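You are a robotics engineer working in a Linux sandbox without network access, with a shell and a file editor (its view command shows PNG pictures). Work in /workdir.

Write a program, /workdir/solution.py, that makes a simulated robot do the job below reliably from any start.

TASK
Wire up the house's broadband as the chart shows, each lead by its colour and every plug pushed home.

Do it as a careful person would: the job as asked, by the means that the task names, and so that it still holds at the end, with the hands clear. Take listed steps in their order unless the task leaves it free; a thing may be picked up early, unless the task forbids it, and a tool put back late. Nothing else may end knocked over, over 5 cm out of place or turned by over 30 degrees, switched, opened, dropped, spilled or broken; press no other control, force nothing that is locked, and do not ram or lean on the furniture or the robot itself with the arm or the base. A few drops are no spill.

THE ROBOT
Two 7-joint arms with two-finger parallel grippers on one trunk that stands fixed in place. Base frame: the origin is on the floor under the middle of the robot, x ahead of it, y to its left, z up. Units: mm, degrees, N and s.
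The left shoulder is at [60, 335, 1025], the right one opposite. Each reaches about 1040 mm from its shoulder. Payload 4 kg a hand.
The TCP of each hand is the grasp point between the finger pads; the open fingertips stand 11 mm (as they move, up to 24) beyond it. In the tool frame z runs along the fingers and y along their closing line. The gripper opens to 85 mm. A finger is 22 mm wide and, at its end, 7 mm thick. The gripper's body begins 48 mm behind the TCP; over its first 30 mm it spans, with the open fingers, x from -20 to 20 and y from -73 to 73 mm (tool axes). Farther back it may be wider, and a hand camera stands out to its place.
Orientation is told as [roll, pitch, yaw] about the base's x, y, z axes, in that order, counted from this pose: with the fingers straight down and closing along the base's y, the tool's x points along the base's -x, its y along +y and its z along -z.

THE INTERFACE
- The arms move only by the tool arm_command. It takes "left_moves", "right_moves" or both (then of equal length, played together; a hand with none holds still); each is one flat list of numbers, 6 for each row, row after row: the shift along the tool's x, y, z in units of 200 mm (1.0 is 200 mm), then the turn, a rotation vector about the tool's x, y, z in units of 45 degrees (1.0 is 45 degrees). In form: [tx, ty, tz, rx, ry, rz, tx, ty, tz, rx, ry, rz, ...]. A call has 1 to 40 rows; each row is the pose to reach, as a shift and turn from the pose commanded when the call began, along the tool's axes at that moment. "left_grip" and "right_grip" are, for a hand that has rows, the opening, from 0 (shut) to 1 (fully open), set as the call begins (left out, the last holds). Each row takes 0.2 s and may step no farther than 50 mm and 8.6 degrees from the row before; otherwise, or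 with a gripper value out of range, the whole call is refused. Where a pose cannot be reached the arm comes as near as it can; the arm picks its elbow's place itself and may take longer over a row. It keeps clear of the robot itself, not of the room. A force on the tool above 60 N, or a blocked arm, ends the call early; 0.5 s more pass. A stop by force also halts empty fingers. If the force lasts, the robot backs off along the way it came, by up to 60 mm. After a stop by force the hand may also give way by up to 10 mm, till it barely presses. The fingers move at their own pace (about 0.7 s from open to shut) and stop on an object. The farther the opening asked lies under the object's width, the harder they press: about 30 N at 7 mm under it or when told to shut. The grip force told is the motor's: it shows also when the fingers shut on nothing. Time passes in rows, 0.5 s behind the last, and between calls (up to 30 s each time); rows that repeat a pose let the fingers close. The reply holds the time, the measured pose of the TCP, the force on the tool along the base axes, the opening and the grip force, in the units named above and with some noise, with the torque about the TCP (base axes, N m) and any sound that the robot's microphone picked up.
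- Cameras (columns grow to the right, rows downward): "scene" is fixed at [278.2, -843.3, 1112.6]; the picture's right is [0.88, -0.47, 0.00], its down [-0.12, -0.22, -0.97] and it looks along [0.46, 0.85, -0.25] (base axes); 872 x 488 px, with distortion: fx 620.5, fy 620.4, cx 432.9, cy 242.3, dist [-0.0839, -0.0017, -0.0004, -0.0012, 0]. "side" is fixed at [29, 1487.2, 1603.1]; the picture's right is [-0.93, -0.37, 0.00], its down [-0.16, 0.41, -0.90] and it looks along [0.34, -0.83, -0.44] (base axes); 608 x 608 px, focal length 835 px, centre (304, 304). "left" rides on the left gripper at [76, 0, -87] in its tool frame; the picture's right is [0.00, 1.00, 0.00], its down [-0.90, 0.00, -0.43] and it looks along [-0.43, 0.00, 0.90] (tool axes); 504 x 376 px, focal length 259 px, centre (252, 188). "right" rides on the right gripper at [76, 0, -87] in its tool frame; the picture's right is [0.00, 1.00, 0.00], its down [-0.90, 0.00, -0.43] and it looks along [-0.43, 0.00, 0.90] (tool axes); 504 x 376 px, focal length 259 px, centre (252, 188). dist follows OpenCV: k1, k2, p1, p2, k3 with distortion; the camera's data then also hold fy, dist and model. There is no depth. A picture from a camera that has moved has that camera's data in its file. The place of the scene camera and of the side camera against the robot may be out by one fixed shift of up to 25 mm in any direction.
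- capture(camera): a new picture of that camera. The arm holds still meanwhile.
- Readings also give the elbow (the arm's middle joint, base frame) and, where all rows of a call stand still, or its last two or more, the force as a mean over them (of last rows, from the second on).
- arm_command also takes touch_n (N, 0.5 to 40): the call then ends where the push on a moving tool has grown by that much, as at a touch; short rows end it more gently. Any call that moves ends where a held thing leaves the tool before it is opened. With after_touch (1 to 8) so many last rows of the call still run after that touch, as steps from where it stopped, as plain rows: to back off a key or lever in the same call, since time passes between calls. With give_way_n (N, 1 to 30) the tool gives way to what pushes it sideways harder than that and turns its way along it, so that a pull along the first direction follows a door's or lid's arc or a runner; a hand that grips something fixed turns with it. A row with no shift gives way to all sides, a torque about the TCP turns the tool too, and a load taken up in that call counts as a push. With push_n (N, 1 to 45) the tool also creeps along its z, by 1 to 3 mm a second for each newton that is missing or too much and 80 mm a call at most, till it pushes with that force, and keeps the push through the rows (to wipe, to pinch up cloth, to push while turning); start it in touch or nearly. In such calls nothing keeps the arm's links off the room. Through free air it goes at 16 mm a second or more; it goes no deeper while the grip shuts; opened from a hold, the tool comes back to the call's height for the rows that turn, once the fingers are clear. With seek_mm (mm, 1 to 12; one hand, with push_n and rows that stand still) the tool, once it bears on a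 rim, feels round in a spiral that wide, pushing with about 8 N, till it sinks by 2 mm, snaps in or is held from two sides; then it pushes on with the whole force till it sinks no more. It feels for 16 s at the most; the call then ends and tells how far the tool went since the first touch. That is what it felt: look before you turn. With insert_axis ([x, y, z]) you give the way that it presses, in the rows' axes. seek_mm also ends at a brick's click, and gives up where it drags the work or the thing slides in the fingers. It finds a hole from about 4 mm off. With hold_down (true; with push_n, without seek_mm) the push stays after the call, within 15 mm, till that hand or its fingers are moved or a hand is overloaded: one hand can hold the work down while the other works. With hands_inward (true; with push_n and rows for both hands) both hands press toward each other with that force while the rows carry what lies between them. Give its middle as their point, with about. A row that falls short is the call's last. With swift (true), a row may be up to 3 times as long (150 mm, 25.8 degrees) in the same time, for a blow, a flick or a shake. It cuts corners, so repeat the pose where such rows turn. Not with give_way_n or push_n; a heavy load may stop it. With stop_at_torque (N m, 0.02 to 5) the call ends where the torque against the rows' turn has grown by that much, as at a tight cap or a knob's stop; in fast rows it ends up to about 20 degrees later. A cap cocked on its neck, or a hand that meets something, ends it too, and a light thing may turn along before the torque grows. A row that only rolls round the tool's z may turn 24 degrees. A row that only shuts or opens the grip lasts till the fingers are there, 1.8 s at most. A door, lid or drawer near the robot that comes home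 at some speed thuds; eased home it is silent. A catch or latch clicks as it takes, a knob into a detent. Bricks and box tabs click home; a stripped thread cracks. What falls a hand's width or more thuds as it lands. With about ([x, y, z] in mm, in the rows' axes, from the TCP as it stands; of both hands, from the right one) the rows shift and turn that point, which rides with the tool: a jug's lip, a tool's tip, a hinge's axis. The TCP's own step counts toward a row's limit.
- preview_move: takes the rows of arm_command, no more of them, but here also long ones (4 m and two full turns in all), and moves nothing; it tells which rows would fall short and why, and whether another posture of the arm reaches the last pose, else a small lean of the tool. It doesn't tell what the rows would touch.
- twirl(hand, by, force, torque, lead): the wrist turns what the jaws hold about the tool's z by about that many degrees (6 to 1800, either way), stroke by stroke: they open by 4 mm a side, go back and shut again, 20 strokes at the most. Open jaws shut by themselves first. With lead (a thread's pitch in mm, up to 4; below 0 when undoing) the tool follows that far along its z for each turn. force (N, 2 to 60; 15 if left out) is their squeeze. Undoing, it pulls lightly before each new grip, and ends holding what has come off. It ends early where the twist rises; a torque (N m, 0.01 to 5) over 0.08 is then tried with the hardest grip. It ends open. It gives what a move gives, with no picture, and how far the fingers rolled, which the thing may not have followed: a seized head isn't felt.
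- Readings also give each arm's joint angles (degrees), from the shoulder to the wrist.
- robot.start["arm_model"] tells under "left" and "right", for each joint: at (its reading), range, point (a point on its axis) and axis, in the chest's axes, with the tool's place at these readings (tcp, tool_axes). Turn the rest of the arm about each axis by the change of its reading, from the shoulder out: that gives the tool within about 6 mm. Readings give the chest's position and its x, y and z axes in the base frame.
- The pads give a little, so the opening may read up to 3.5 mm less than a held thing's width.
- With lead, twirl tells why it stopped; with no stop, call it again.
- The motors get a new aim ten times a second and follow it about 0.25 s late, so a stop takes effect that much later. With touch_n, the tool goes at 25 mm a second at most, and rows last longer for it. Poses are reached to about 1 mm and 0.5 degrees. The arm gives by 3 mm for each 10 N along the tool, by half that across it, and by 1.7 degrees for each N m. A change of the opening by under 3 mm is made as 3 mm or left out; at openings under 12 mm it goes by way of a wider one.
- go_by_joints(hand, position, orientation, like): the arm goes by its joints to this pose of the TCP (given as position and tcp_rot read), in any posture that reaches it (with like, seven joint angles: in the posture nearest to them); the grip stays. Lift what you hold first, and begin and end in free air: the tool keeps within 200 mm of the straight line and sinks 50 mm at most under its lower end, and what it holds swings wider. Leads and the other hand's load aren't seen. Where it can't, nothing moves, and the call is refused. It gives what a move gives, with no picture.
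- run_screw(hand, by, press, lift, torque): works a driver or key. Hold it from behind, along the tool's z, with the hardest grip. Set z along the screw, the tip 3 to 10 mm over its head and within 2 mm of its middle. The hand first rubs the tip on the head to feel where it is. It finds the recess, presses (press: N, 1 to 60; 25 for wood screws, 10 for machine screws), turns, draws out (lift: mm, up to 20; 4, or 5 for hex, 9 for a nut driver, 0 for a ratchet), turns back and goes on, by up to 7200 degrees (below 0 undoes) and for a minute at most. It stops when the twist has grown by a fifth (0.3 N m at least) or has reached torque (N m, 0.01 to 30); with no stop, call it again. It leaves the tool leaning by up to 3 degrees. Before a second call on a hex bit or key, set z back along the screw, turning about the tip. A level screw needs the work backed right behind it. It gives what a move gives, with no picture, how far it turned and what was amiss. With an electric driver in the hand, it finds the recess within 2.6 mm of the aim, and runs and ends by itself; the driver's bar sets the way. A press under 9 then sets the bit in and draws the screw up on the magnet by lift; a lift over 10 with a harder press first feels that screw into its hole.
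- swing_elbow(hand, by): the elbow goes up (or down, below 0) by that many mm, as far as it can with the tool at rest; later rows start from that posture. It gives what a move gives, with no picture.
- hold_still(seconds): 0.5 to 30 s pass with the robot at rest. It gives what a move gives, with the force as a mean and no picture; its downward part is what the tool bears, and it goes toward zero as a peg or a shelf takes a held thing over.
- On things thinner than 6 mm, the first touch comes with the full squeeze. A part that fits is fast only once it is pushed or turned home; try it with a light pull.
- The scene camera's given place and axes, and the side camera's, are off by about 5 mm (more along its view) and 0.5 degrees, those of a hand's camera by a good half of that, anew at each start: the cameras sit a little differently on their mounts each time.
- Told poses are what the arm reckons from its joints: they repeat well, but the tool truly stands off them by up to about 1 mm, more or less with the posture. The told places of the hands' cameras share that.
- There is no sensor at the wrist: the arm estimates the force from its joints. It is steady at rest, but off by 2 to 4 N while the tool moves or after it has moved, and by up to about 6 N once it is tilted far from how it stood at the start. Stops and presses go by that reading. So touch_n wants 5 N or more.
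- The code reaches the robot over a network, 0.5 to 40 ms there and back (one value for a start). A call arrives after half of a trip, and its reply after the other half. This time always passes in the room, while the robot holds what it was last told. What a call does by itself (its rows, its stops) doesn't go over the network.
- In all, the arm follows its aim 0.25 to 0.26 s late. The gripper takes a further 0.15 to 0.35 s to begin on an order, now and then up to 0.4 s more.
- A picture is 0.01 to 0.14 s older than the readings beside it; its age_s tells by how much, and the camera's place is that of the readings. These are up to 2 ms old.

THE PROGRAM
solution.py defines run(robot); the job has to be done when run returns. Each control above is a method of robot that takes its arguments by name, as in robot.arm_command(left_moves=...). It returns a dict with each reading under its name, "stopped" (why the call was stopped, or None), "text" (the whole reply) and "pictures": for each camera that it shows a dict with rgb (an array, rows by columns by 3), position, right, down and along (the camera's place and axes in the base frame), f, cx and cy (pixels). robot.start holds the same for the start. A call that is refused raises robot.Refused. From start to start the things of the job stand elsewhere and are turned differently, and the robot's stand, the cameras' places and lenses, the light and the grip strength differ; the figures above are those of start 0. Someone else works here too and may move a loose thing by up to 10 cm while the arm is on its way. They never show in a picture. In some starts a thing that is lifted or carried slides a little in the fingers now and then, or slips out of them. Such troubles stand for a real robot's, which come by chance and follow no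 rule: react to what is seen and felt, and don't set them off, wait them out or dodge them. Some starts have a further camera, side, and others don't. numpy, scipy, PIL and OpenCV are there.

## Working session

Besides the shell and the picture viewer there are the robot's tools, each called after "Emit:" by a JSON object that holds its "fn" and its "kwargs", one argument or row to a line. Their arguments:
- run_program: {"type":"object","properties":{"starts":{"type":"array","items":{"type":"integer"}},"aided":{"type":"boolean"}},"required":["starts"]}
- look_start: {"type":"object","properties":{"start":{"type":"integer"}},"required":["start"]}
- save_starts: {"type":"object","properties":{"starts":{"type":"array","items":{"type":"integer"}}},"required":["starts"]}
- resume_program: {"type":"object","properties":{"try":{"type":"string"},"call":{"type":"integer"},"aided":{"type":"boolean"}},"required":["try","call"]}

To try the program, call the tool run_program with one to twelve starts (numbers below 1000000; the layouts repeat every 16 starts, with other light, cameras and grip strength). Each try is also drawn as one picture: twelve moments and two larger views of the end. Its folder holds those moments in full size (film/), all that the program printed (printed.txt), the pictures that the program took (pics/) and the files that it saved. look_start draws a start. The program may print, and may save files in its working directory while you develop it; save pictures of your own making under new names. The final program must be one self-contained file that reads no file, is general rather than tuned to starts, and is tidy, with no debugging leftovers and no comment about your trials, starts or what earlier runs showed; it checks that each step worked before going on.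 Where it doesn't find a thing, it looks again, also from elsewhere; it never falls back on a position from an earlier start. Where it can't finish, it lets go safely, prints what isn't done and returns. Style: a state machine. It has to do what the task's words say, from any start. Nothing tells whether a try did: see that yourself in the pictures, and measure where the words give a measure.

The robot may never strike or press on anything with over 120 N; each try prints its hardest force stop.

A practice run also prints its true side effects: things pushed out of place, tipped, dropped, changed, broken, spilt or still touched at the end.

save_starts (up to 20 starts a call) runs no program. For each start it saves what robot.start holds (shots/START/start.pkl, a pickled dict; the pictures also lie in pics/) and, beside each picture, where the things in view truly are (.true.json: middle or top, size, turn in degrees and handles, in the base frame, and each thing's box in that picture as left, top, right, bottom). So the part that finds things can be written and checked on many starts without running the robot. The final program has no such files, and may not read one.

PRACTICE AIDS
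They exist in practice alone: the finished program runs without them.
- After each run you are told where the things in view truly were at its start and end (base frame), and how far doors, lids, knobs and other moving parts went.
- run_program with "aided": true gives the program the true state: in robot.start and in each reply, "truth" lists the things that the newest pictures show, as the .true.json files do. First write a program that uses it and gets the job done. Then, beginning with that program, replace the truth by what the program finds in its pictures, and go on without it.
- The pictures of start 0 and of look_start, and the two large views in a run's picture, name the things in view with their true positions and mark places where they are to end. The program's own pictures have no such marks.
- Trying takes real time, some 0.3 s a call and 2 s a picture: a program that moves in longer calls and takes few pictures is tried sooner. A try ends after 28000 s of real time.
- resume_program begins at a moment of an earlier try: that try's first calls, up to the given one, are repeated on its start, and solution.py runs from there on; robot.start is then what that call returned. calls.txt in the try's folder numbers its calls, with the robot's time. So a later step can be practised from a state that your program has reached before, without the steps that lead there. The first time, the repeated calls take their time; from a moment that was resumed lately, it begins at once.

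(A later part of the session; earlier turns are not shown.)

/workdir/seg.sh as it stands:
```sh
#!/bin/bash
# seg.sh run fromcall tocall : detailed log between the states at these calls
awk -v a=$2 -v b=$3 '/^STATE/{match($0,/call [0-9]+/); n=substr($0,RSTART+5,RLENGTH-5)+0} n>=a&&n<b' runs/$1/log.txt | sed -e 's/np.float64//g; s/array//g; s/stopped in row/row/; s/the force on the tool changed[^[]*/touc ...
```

Emit:
{"fn": "run_program", "kwargs": {
  "starts": [35,39,40,57,49,48,54,58,36,44,45,46]
}}

```text
start 35: the program ran to its end; ended at 414 s after 286 calls; force stops 0; side effects: none; picture: runs/011_start35/film.png
truly, at the start (base frame, mm): yellow lead middle [747.0, 454.0, 743.0]; yellow plug middle [871.0, 442.0, 746.0], turned -109.0 degrees; yellow plug middle [852.0, 387.0, 746.0], turned -109.0 degrees; black lead middle [629.0, 364.0, 743.0]; black plug middle [751.0, 374.0, 746.0], turned -99.0 degrees; black plug middle [742.0, 317.0, 746.0], turned -99.0 degrees; blue lead middle [733.0, -404.0, 743.0]; blue plug middle [847.0, -345.0, 746.0], turned -99.0 degrees; blue plug middle [838.0, -402.0, 746.0], turned -99.0 degrees; green lead middle [566.0, -364.0, 743.0]; green plug middle [685.0, -329.0, 746.0], turned -87.0 degrees; green plug middle [688.0, -387.0, 746.0], turned -87.0 degrees
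truly, at the end (base frame, mm): yellow lead middle [558.0, 124.0, 767.0]; yellow plug middle [667.0, 226.0, 788.0], turned -90.0 degrees; yellow plug middle [666.0, 23.0, 788.0], turned -90.0 degrees; black lead middle [550.0, 107.0, 761.0]; black plug middle [665.0, 145.0, 788.0], turned -90.0 degrees; black plug middle [665.0, 73.0, 788.0], turned -90.0 degrees; blue lead middle [561.0, -141.0, 768.0]; blue plug middle [666.0, -27.0, 788.0], turned -90.0 degrees; blue plug middle [666.0, -224.0, 788.0], turned -90.0 degrees; green lead middle [550.0, -115.0, 761.0]; green plug middle [666.0, -77.0, 788.0], turned -90.0 degrees; green plug middle [666.0, -152.0, 788.0], turned -90.0 degrees
green: LAN 2 to DOWNSTAIRS
blue: LAN 1 to UPSTAIRS
yellow: LINE to WAN
black: POWER 12 V to ROUTER 12 V
all plugs are home

start 39: the program ran to its end; ended at 432 s after 310 calls; force stops 0; side effects: none; picture: runs/011_start39/film.png
truly, at the start (base frame, mm): yellow lead middle [760.0, 317.0, 743.0]; yellow plug middle [857.0, 382.0, 746.0], turned -58.0 degrees; yellow plug middle [888.0, 333.0, 746.0], turned -58.0 degrees; black lead middle [522.0, 306.0, 742.0]; black plug middle [626.0, 370.0, 746.0], turned -73.0 degrees; black plug middle [643.0, 315.0, 746.0], turned -73.0 degrees; blue lead middle [761.0, -404.0, 743.0]; blue plug middle [841.0, -304.0, 746.0], turned -62.0 degrees; blue plug middle [868.0, -356.0, 746.0], turned -62.0 degrees; green lead middle [567.0, -382.0, 743.0]; green plug middle [685.0, -343.0, 746.0], turned -85.0 degrees; green plug middle [690.0, -401.0, 746.0], turned -85.0 degrees
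truly, at the end (base frame, mm): yellow lead middle [559.0, 132.0, 767.0]; yellow plug middle [667.0, 225.0, 788.0], turned -90.0 degrees; yellow plug middle [666.0, 23.0, 788.0], turned -90.0 degrees; black lead middle [550.0, 107.0, 761.0]; black plug middle [665.0, 145.0, 788.0], turned -90.0 degrees; black plug middle [665.0, 73.0, 788.0], turned -90.0 degrees; blue lead middle [558.0, -134.0, 767.0]; blue plug middle [666.0, -27.0, 788.0], turned -90.0 degrees; blue plug middle [666.0, -224.0, 788.0], turned -90.0 degrees; green lead middle [550.0, -113.0, 761.0]; green plug middle [666.0, -77.0, 788.0], turned -90.0 degrees; green plug middle [666.0, -152.0, 788.0], turned -90.0 degrees
green: LAN 2 to DOWNSTAIRS
blue: LAN 1 to UPSTAIRS
yellow: LINE to WAN
black: POWER 12 V to ROUTER 12 V
carry (green): the plug has slid in the fingers
all plugs are home

start 40: the program ran to its end; ended at 423 s after 292 calls; force stops 0; side effects: none; picture: runs/011_start40/film.png
truly, at the start (base frame, mm): yellow lead middle [696.0, 505.0, 743.0]; yellow plug middle [820.0, 497.0, 746.0], turned -107.0 degrees; yellow plug middle [803.0, 442.0, 746.0], turned -107.0 degrees; black lead middle [688.0, 312.0, 743.0]; black plug middle [781.0, 383.0, 746.0], turned -58.0 degrees; black plug middle [812.0, 334.0, 746.0], turned -58.0 degrees; blue lead middle [544.0, -416.0, 743.0]; blue plug middle [665.0, -447.0, 746.0], turned -119.0 degrees; blue plug middle [637.0, -497.0, 746.0], turned -119.0 degrees; green lead middle [566.0, -324.0, 743.0]; green plug middle [688.0, -305.0, 746.0], turned -94.0 degrees; green plug middle [684.0, -363.0, 746.0], turned -94.0 degrees
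truly, at the end (base frame, mm): yellow lead middle [558.0, 124.0, 767.0]; yellow plug middle [667.0, 226.0, 788.0], turned -90.0 degrees; yellow plug middle [666.0, 23.0, 788.0], turned -90.0 degrees; black lead middle [551.0, 122.0, 761.0]; black plug middle [665.0, 145.0, 788.0], turned -90.0 degrees; black plug middle [665.0, 73.0, 788.0], turned -90.0 degrees; blue lead middle [557.0, -125.0, 767.0]; blue plug middle [666.0, -27.0, 788.0], turned -90.0 degrees; blue plug middle [666.0, -224.0, 788.0], turned -90.0 degrees; green lead middle [550.0, -114.0, 761.0]; green plug middle [666.0, -77.0, 788.0], turned -90.0 degrees; green plug middle [666.0, -152.0, 788.0], turned -90.0 degrees
green: LAN 2 to DOWNSTAIRS
blue: LAN 1 to UPSTAIRS
yellow: LINE to WAN
black: POWER 12 V to ROUTER 12 V
all plugs are home

start 57: the program ran to its end; ended at 457 s after 320 calls; force stops 0; side effects: none; picture: runs/011_start57/film.png
truly, at the start (base frame, mm): yellow lead middle [566.0, 513.0, 744.0]; yellow plug middle [691.0, 517.0, 746.0], turned -101.0 degrees; yellow plug middle [679.0, 473.0, 747.0], turned -92.0 degrees; black lead middle [635.0, 422.0, 746.0]; black plug middle [747.0, 372.0, 746.0], turned -125.0 degrees; black plug middle [714.0, 330.0, 746.0], turned -127.0 degrees; blue lead middle [568.0, -463.0, 743.0]; blue plug middle [692.0, -450.0, 746.0], turned -98.0 degrees; blue plug middle [684.0, -507.0, 746.0], turned -98.0 degrees; green lead middle [680.0, -381.0, 743.0]; green plug middle [802.0, -359.0, 746.0], turned -94.0 degrees; green plug middle [799.0, -417.0, 746.0], turned -94.0 degrees
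truly, at the end (base frame, mm): yellow lead middle [558.0, 124.0, 765.0]; yellow plug middle [667.0, 226.0, 788.0], turned -90.0 degrees; yellow plug middle [666.0, 23.0, 788.0], turned -90.0 degrees; black lead middle [541.0, 121.0, 753.0]; black plug middle [633.0, 229.0, 747.0], turned -53.0 degrees; black plug middle [665.0, 73.0, 788.0], turned -90.0 degrees; blue lead middle [557.0, -126.0, 767.0]; blue plug middle [666.0, -27.0, 788.0], turned -90.0 degrees; blue plug middle [666.0, -224.0, 788.0], turned -90.0 degrees; green lead middle [550.0, -114.0, 761.0]; green plug middle [666.0, -77.0, 788.0], turned -90.0 degrees; green plug middle [666.0, -152.0, 788.0], turned -90.0 degrees
green: LAN 2 to DOWNSTAIRS
blue: LAN 1 to UPSTAIRS
yellow: LINE to WAN
black: POWER 12 V to ROUTER 12 V
inspect (black): there is no room to take the plug
find_cable (black): neither a plug nor its cable can be had
inspect (black): the plug is no longer where it was seen
find_cable (black): neither a plug nor its cable can be had
inspect (black): the plug is no longer where it was seen
find_cable (black): neither a plug nor its cable can be had
not done: the black plug isn't home in POWER 12 V

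start 49: the program ran to its end; ended at 526 s after 361 calls; force stops 0; side effects: none; picture: runs/011_start49/film.png
truly, at the start (base frame, mm): yellow lead middle [566.0, 484.0, 743.0]; yellow plug middle [687.0, 458.0, 746.0], turned -115.0 degrees; yellow plug middle [662.0, 406.0, 746.0], turned -115.0 degrees; black lead middle [677.0, 444.0, 749.0]; black plug middle [798.0, 447.0, 746.0], turned -103.0 degrees; black plug middle [785.0, 391.0, 746.0], turned -103.0 degrees; blue lead middle [733.0, -483.0, 743.0]; blue plug middle [821.0, -395.0, 746.0], turned -59.0 degrees; blue plug middle [851.0, -445.0, 746.0], turned -59.0 degrees; green lead middle [681.0, -355.0, 743.0]; green plug middle [779.0, -279.0, 746.0], turned -66.0 degrees; green plug middle [803.0, -333.0, 746.0], turned -66.0 degrees
truly, at the end (base frame, mm): yellow lead middle [558.0, 179.0, 767.0]; yellow plug middle [667.0, 276.0, 788.0], turned -90.0 degrees; yellow plug middle [666.0, 73.0, 788.0], turned -90.0 degrees; black lead middle [556.0, 177.0, 767.0]; black plug middle [665.0, 195.0, 788.0], turned -90.0 degrees; black plug middle [665.0, 123.0, 787.0], turned -89.0 degrees; blue lead middle [557.0, -76.0, 767.0]; blue plug middle [666.0, 23.0, 788.0], turned -90.0 degrees; blue plug middle [666.0, -174.0, 788.0], turned -90.0 degrees; green lead middle [550.0, -66.0, 761.0]; green plug middle [666.0, -27.0, 788.0], turned -90.0 degrees; green plug middle [666.0, -102.0, 788.0], turned -90.0 degrees
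green: LAN 2 to DOWNSTAIRS
blue: LAN 1 to UPSTAIRS
yellow: LINE to WAN
black: POWER 12 V to ROUTER 12 V
insert (black): the plug doesn't snap home
carry (green): the right hand stopped 41 mm off its aim
all plugs are home

start 48: the program ran to its end; ended at 438 s after 311 calls; force stops 0; side effects: none; picture: runs/011_start48/film.png
truly, at the start (base frame, mm): yellow lead middle [571.0, 457.0, 760.0]; yellow plug middle [680.0, 505.0, 748.0], turned -157.0 degrees; yellow plug middle [694.0, 447.0, 749.0], turned -5.0 degrees; black lead middle [643.0, 387.0, 743.0]; black plug middle [765.0, 380.0, 746.0], turned -106.0 degrees; blue lead middle [729.0, -376.0, 743.0]; blue plug middle [853.0, -372.0, 746.0], turned -102.0 degrees; blue plug middle [841.0, -429.0, 746.0], turned -102.0 degrees; green lead middle [513.0, -255.0, 742.0]; green plug middle [633.0, -226.0, 746.0], turned -90.0 degrees; green plug middle [633.0, -284.0, 746.0], turned -90.0 degrees
truly, at the end (base frame, mm): yellow lead middle [558.0, 123.0, 767.0]; yellow plug middle [667.0, 226.0, 788.0], turned -90.0 degrees; yellow plug middle [666.0, 23.0, 788.0], turned -90.0 degrees; black lead middle [550.0, 108.0, 761.0]; black plug middle [665.0, 145.0, 788.0], turned -90.0 degrees; black plug middle [665.0, 73.0, 788.0], turned -90.0 degrees; blue lead middle [557.0, -125.0, 767.0]; blue plug middle [666.0, -27.0, 788.0], turned -90.0 degrees; blue plug middle [666.0, -224.0, 788.0], turned -90.0 degrees; green lead middle [550.0, -115.0, 761.0]; green plug middle [666.0, -77.0, 788.0], turned -90.0 degrees; green plug middle [666.0, -152.0, 788.0], turned -90.0 degrees
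green: LAN 2 to DOWNSTAIRS
blue: LAN 1 to UPSTAIRS
yellow: LINE to WAN
black: POWER 12 V to ROUTER 12 V
all plugs are home

start 54: the program ran to its end; ended at 467 s after 331 calls; force stops 0; side effects: none; picture: runs/011_start54/film.png
truly, at the start (base frame, mm): yellow lead middle [795.0, 222.0, 783.0]; yellow plug middle [864.0, 309.0, 746.0], turned -56.0 degrees; yellow plug middle [897.0, 261.0, 746.0], turned -56.0 degrees; black lead middle [570.0, 372.0, 743.0]; black plug middle [683.0, 325.0, 746.0], turned -126.0 degrees; black plug middle [649.0, 279.0, 746.0], turned -126.0 degrees; blue lead middle [755.0, -445.0, 743.0]; blue plug middle [863.0, -384.0, 746.0], turned -74.0 degrees; blue plug middle [878.0, -440.0, 746.0], turned -74.0 degrees; green lead middle [611.0, -416.0, 744.0]; green plug middle [730.0, -379.0, 746.0], turned -86.0 degrees; green plug middle [733.0, -437.0, 747.0], turned -87.0 degrees
truly, at the end (base frame, mm): yellow lead middle [556.0, 71.0, 797.0]; yellow plug middle [666.0, 176.0, 788.0], turned -90.0 degrees; yellow plug middle [666.0, -27.0, 788.0], turned -90.0 degrees; black lead middle [550.0, 57.0, 762.0]; black plug middle [665.0, 95.0, 788.0], turned -90.0 degrees; black plug middle [665.0, 23.0, 788.0], turned -90.0 degrees; blue lead middle [557.0, -176.0, 766.0]; blue plug middle [666.0, -77.0, 788.0], turned -90.0 degrees; blue plug middle [666.0, -274.0, 788.0], turned -90.0 degrees; green lead middle [550.0, -164.0, 761.0]; green plug middle [666.0, -127.0, 788.0], turned -90.0 degrees; green plug middle [666.0, -202.0, 788.0], turned -90.0 degrees
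green: LAN 2 to DOWNSTAIRS
blue: LAN 1 to UPSTAIRS
yellow: LINE to WAN
black: POWER 12 V to ROUTER 12 V
insert (black): the plug doesn't snap home
all plugs are home

start 58: the program ran to its end; ended at 532 s after 380 calls; force stops 0; side effects: none; picture: runs/011_start58/film.png
truly, at the start (base frame, mm): yellow lead middle [555.0, 425.0, 743.0]; yellow plug middle [630.0, 524.0, 746.0], turned -51.0 degrees; yellow plug middle [667.0, 479.0, 746.0], turned -51.0 degrees; black lead middle [668.0, 365.0, 743.0]; black plug middle [779.0, 417.0, 746.0], turned -79.0 degrees; black plug middle [790.0, 360.0, 746.0], turned -79.0 degrees; blue lead middle [517.0, -319.0, 742.0]; blue plug middle [640.0, -302.0, 746.0], turned -96.0 degrees; blue plug middle [634.0, -360.0, 746.0], turned -96.0 degrees; green lead middle [756.0, -251.0, 753.0]; green plug middle [882.0, -250.0, 746.0], turned -114.0 degrees; green plug middle [858.0, -303.0, 746.0], turned -114.0 degrees
truly, at the end (base frame, mm): yellow lead middle [558.0, 173.0, 764.0]; yellow plug middle [667.0, 276.0, 788.0], turned -90.0 degrees; yellow plug middle [666.0, 73.0, 788.0], turned -90.0 degrees; black lead middle [549.0, 158.0, 764.0]; black plug middle [665.0, 195.0, 788.0], turned -90.0 degrees; black plug middle [665.0, 123.0, 788.0], turned -90.0 degrees; blue lead middle [558.0, -76.0, 764.0]; blue plug middle [666.0, 23.0, 788.0], turned -90.0 degrees; blue plug middle [666.0, -174.0, 788.0], turned -90.0 degrees; green lead middle [550.0, -80.0, 774.0]; green plug middle [666.0, -27.0, 788.0], turned -90.0 degrees; green plug middle [666.0, -102.0, 788.0], turned -90.0 degrees
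green: LAN 2 to DOWNSTAIRS
blue: LAN 1 to UPSTAIRS
yellow: LINE to WAN
black: POWER 12 V to ROUTER 12 V
carry (yellow): the plug has slid in the fingers
insert (black): the plug doesn't snap home
carry (black): the plug has slid in the fingers
all plugs are home

start 36: the program ran to its end; ended at 435 s after 311 calls; force stops 0; side effects: none; picture: runs/011_start36/film.png
truly, at the start (base frame, mm): yellow lead middle [558.0, 453.0, 743.0]; yellow plug middle [673.0, 500.0, 746.0], turned -81.0 degrees; yellow plug middle [682.0, 443.0, 746.0], turned -81.0 degrees; black lead middle [643.0, 383.0, 743.0]; black plug middle [765.0, 387.0, 746.0], turned -102.0 degrees; black plug middle [753.0, 330.0, 746.0], turned -102.0 degrees; blue lead middle [711.0, -471.0, 743.0]; blue plug middle [824.0, -419.0, 746.0], turned -79.0 degrees; blue plug middle [835.0, -476.0, 746.0], turned -79.0 degrees; green lead middle [772.0, -344.0, 743.0]; green plug middle [879.0, -280.0, 746.0], turned -73.0 degrees; green plug middle [896.0, -336.0, 746.0], turned -73.0 degrees
truly, at the end (base frame, mm): yellow lead middle [558.0, 124.0, 766.0]; yellow plug middle [666.0, 226.0, 788.0], turned -90.0 degrees; yellow plug middle [666.0, 23.0, 788.0], turned -90.0 degrees; black lead middle [550.0, 107.0, 761.0]; black plug middle [665.0, 145.0, 788.0], turned -90.0 degrees; black plug middle [665.0, 73.0, 788.0], turned -89.0 degrees; blue lead middle [557.0, -126.0, 766.0]; blue plug middle [666.0, -27.0, 788.0], turned -90.0 degrees; blue plug middle [666.0, -224.0, 788.0], turned -90.0 degrees; green lead middle [550.0, -115.0, 761.0]; green plug middle [666.0, -77.0, 788.0], turned -90.0 degrees; green plug middle [666.0, -152.0, 788.0],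 turned -90.0 degrees
green: LAN 2 to DOWNSTAIRS
blue: LAN 1 to UPSTAIRS
yellow: LINE to WAN
black: POWER 12 V to ROUTER 12 V
carry (yellow): the plug has slid in the fingers
all plugs are home

start 44: the program ran to its end; ended at 469 s after 353 calls; force stops 0; side effects: none; picture: runs/011_start44/film.png
truly, at the start (base frame, mm): yellow lead middle [653.0, 454.0, 743.0]; yellow plug middle [774.0, 480.0, 746.0], turned -91.0 degrees; yellow plug middle [773.0, 422.0, 746.0], turned -91.0 degrees; black lead middle [538.0, 318.0, 743.0]; black plug middle [649.0, 268.0, 746.0], turned -128.0 degrees; black plug middle [614.0, 223.0, 746.0], turned -128.0 degrees; blue lead middle [798.0, -453.0, 743.0]; blue plug middle [879.0, -360.0, 746.0], turned -55.0 degrees; blue plug middle [913.0, -407.0, 746.0], turned -55.0 degrees; green lead middle [586.0, -329.0, 743.0]; green plug middle [705.0, -365.0, 746.0], turned -121.0 degrees; green plug middle [675.0, -415.0, 746.0], turned -121.0 degrees
truly, at the end (base frame, mm): yellow lead middle [558.0, 73.0, 767.0]; yellow plug middle [667.0, 176.0, 788.0], turned -90.0 degrees; yellow plug middle [666.0, -27.0, 788.0], turned -90.0 degrees; black lead middle [550.0, 58.0, 761.0]; black plug middle [665.0, 95.0, 788.0], turned -90.0 degrees; black plug middle [665.0, 23.0, 788.0], turned -90.0 degrees; blue lead middle [557.0, -176.0, 767.0]; blue plug middle [666.0, -77.0, 788.0], turned -90.0 degrees; blue plug middle [666.0, -274.0, 788.0], turned -90.0 degrees; green lead middle [550.0, -164.0, 761.0]; green plug middle [666.0, -127.0, 788.0], turned -90.0 degrees; green plug middle [666.0, -202.0, 788.0], turned -90.0 degrees
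green: LAN 2 to DOWNSTAIRS
blue: LAN 1 to UPSTAIRS
yellow: LINE to WAN
black: POWER 12 V to ROUTER 12 V
insert (green): the plug doesn't enter its socket
all plugs are home

start 45: the program ran to its end; ended at 459 s after 300 calls; force stops 0; side effects: none; picture: runs/011_start45/film.png
truly, at the start (base frame, mm): yellow lead middle [748.0, 602.0, 743.0]; yellow plug middle [865.0, 561.0, 746.0], turned -123.0 degrees; yellow plug middle [834.0, 512.0, 746.0], turned -123.0 degrees; black lead middle [621.0, 381.0, 743.0]; black plug middle [734.0, 428.0, 746.0], turned -81.0 degrees; black plug middle [743.0, 370.0, 746.0], turned -81.0 degrees; blue lead middle [650.0, -414.0, 743.0]; blue plug middle [774.0, -424.0, 746.0], turned -108.0 degrees; blue plug middle [755.0, -479.0, 746.0], turned -108.0 degrees; green lead middle [734.0, -257.0, 743.0]; green plug middle [862.0, -258.0, 746.0], turned -123.0 degrees; green plug middle [831.0, -307.0, 746.0], turned -123.0 degrees
truly, at the end (base frame, mm): yellow lead middle [558.0, 174.0, 767.0]; yellow plug middle [667.0, 276.0, 788.0], turned -90.0 degrees; yellow plug middle [666.0, 73.0, 788.0], turned -90.0 degrees; black lead middle [550.0, 157.0, 761.0]; black plug middle [665.0, 195.0, 788.0], turned -90.0 degrees; black plug middle [665.0, 123.0, 788.0], turned -90.0 degrees; blue lead middle [557.0, -76.0, 767.0]; blue plug middle [666.0, 23.0, 788.0], turned -90.0 degrees; blue plug middle [666.0, -174.0, 788.0], turned -90.0 degrees; green lead middle [555.0, -92.0, 763.0]; green plug middle [666.0, -27.0, 788.0], turned -90.0 degrees; green plug middle [666.0, -102.0, 788.0], turned -90.0 degrees
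green: LAN 2 to DOWNSTAIRS
blue: LAN 1 to UPSTAIRS
yellow: LINE to WAN
black: POWER 12 V to ROUTER 12 V
all plugs are home

start 46: the program ran to its end; ended at 423 s after 300 calls; force stops 0; side effects: none; picture: runs/011_start46/film.png
truly, at the start (base frame, mm): yellow lead middle [776.0, 426.0, 743.0]; yellow plug middle [872.0, 487.0, 746.0], turned -56.0 degrees; yellow plug middle [905.0, 439.0, 746.0], turned -56.0 degrees; black lead middle [604.0, 293.0, 743.0]; black plug middle [683.0, 386.0, 747.0], turned -54.0 degrees; black plug middle [717.0, 339.0, 746.0], turned -54.0 degrees; blue lead middle [767.0, -542.0, 743.0]; blue plug middle [845.0, -445.0, 746.0], turned -52.0 degrees; blue plug middle [880.0, -491.0, 746.0], turned -52.0 degrees; green lead middle [542.0, -343.0, 743.0]; green plug middle [664.0, -316.0, 746.0], turned -91.0 degrees; green plug middle [662.0, -374.0, 746.0], turned -91.0 degrees
truly, at the end (base frame, mm): yellow lead middle [559.0, 135.0, 767.0]; yellow plug middle [667.0, 226.0, 788.0], turned -90.0 degrees; yellow plug middle [666.0, 23.0, 788.0], turned -90.0 degrees; black lead middle [550.0, 107.0, 761.0]; black plug middle [665.0, 145.0, 788.0], turned -90.0 degrees; black plug middle [665.0, 73.0, 788.0], turned -90.0 degrees; blue lead middle [557.0, -126.0, 767.0]; blue plug middle [666.0, -27.0, 788.0], turned -90.0 degrees; blue plug middle [666.0, -224.0, 788.0], turned -90.0 degrees; green lead middle [550.0, -114.0, 761.0]; green plug middle [666.0, -77.0, 788.0], turned -90.0 degrees; green plug middle [666.0, -152.0, 788.0], turned -90.0 degrees
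green: LAN 2 to DOWNSTAIRS
blue: LAN 1 to UPSTAIRS
yellow: LINE to WAN
black: POWER 12 V to ROUTER 12 V
all plugs are home
```

```bash
cd /workdir; cp -r src src_011; ./seg.sh 011_start57 57 110 150 | grep -v "^ \[" | head -70
```

```text
STATE release (call 57) t95
STATE survey (call 60) t98
 fit[18] black [716.7 295.5 745.5] y19.0 p0.1 r0.7 q0.69 None
 fit[19] black [740.1 309.7 745.6] y23.2 p0.3 r-1.3 q0.84 None
 fit[19] black [687.8 284. 745.6] y207.6 p-0.5 r-0.1 q0.54 None
STATE plan (call 64) t103
STATE inspect (call 64) black s1 [740.1 309.7 745.6] y23 p0 r-1 hold0 hp3 sw24 l-6 t103
 fit[20] black [740.3 307.9 746.5] y23.5 p-1.4 r-0.6 q0.88 None
 fit[20, 21] black [741.5 308.9 745.3] y24.0 p-2.6 r9.7 q0.85 None
SETBACK there is no room to take the plug
STATE recover (call 68) t108
STATE survey (call 70) t111
 fit[22] black [726.1 303. 746.1] y25.0 p-2.2 r-1.0 q0.63 None
 fit[23] black [740. 309.9 745.6] y23.6 p0.4 r-1.5 q0.84 None
 fit[23] black [685.7 284.1 745.7] y206.0 p-0.8 r5.4 q0.51 None
STATE plan (call 74) t117
STATE find_cable (call 74) t117
SETBACK neither a plug nor its cable can be had
STATE recover (call 74) t117
STATE survey (call 76) t120
 fit[24] black [737.6 307.4 746. ] y24.3 p-1.6 r0.1 q0.79 None
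 fit[24] black [686.8 282.5 746. ] y207.7 p-2.1 r1.9 q0.45 None
 fit[25] black [740.6 308.7 745.6] y22.9 p0.3 r-1.2 q0.84 None
 fit[25] black [688.5 283.2 745.5] y207.7 p-0.2 r-0.8 q0.56 None
STATE plan (call 80) t125
STATE inspect (call 80) black s1 [688.5 283.2 745.5] y-152 p-0 r-1 hold5 hp3 sw12 l-6 back t125
 fit[26] black [693.3 285.4 745.1] y208.0 p-0.1 r5.9 q0.51 None
SETBACK the plug is no longer where it was seen
STATE recover (call 82) t129
STATE survey (call 84) t132
 fit[27] black [695.5 286.3 745.7] y20.7 p0.7 r-1.9 q0.44 None
 fit[28] black [740.7 308.8 745.6] y23.5 p0.4 r-0.9 q0.85 None
 fit[28] black [687.4 282.8 745.5] y207.4 p-0.2 r0.9 q0.54 None
STATE plan (call 88) t139
STATE find_cable (call 88) t139
SETBACK neither a plug nor its cable can be had
STATE recover (call 88) t139
STATE survey (call 90) t142
 fit[29] black [732. 302.5 746.1] y24.0 p-2.1 r-0.4 q0.72 None
 fit[30] black [739.8 308.8 745.6] y23.2 p0.4 r-1.3 q0.83 None
 fit[30] black [687. 283.1 745.6] y207.1 p-0.6 r1.2 q0.55 None
STATE plan (call 94) t148
STATE inspect (call 94) black s1 [687. 283.1 745.6] y-153 p-1 r1 hold5 hp3 sw12 l-6 back t148
 fit[31] black [693.2 285.4 745.1] y208.3 p0.1 r0.3 q0.51 None
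SETBACK the plug is no longer where it was seen
STATE recover (call 96) t152
STATE survey (call 98) t154
 fit[32] black [699. 287.7 745.6] y21.1 p0.2 r-0.6 q0.47 None
 fit[33] black [740.8 308.9 745.6] y23.4 p0.4 r-1.1 q0.85 None
 fit[33] black [688.4 283.1 745.5] y207.9 p-0.2 r0.6 q0.55 None
STATE plan (call 102) t162
STATE find_cable (call 102) t162
SETBACK neither a plug nor its cable can be had
STATE recover (call 102) t162
STATE survey (call 104) t165
 fit[34] yellow [645.4 458.5 746.6] y42.5 p1.5 r6.6 q0.89 None
 fit[34] yellow [642.6 281.2 746.1] y33.4 p0.2 r-4.3 q0.87 None
 fit[34] yellow [473.9 310.3 747.2] y128.0 p0.9 r-23.1 q0.40 None
 fit[34] yellow [483.8 352.2 747.5] y204.3 p-1.3 r-26.9 q0.36 None
 fit[34] yellow [582.9 251.2 746.1] y200.6 p-0.3 r-7.3 q0.37 None
 fit[35] yellow [642.9 280.8 745.9] y31.3 p0.2 r1.0 q0.85 None
 fit[35] yellow [644.8 459.4 746.4] y39.8 p1.2 r-5.9 q0.86 None
 fit[35] yellow [593.6 257.9 746.1] y197.0 p-2.5 r0.0 q0.33 None
STATE plan (call 108) t172
STATE inspect (call 108) yellow s3 [642.6 281.2 746.1] y33 p0 r-4 hold0 hp-18 sw0 l0 t172
 fit[36] yellow [642.8 283.4 746.3] y31.9 p0.0 r6.6 q0.94 None
 fit[36, 37] yellow [642. 282.2 747.6] y32.5 p1.9 r5.5 q0.93 None
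 fit[37] yellow [643. 282.5 745.6] y32.3 p-0.0 r0.0 q0.93 None
```

```bash
cd /workdir && python3 sv.py 011_start57 view/a.png 3 1 13 19 21 22 23 27
```

```text
(no output)
```

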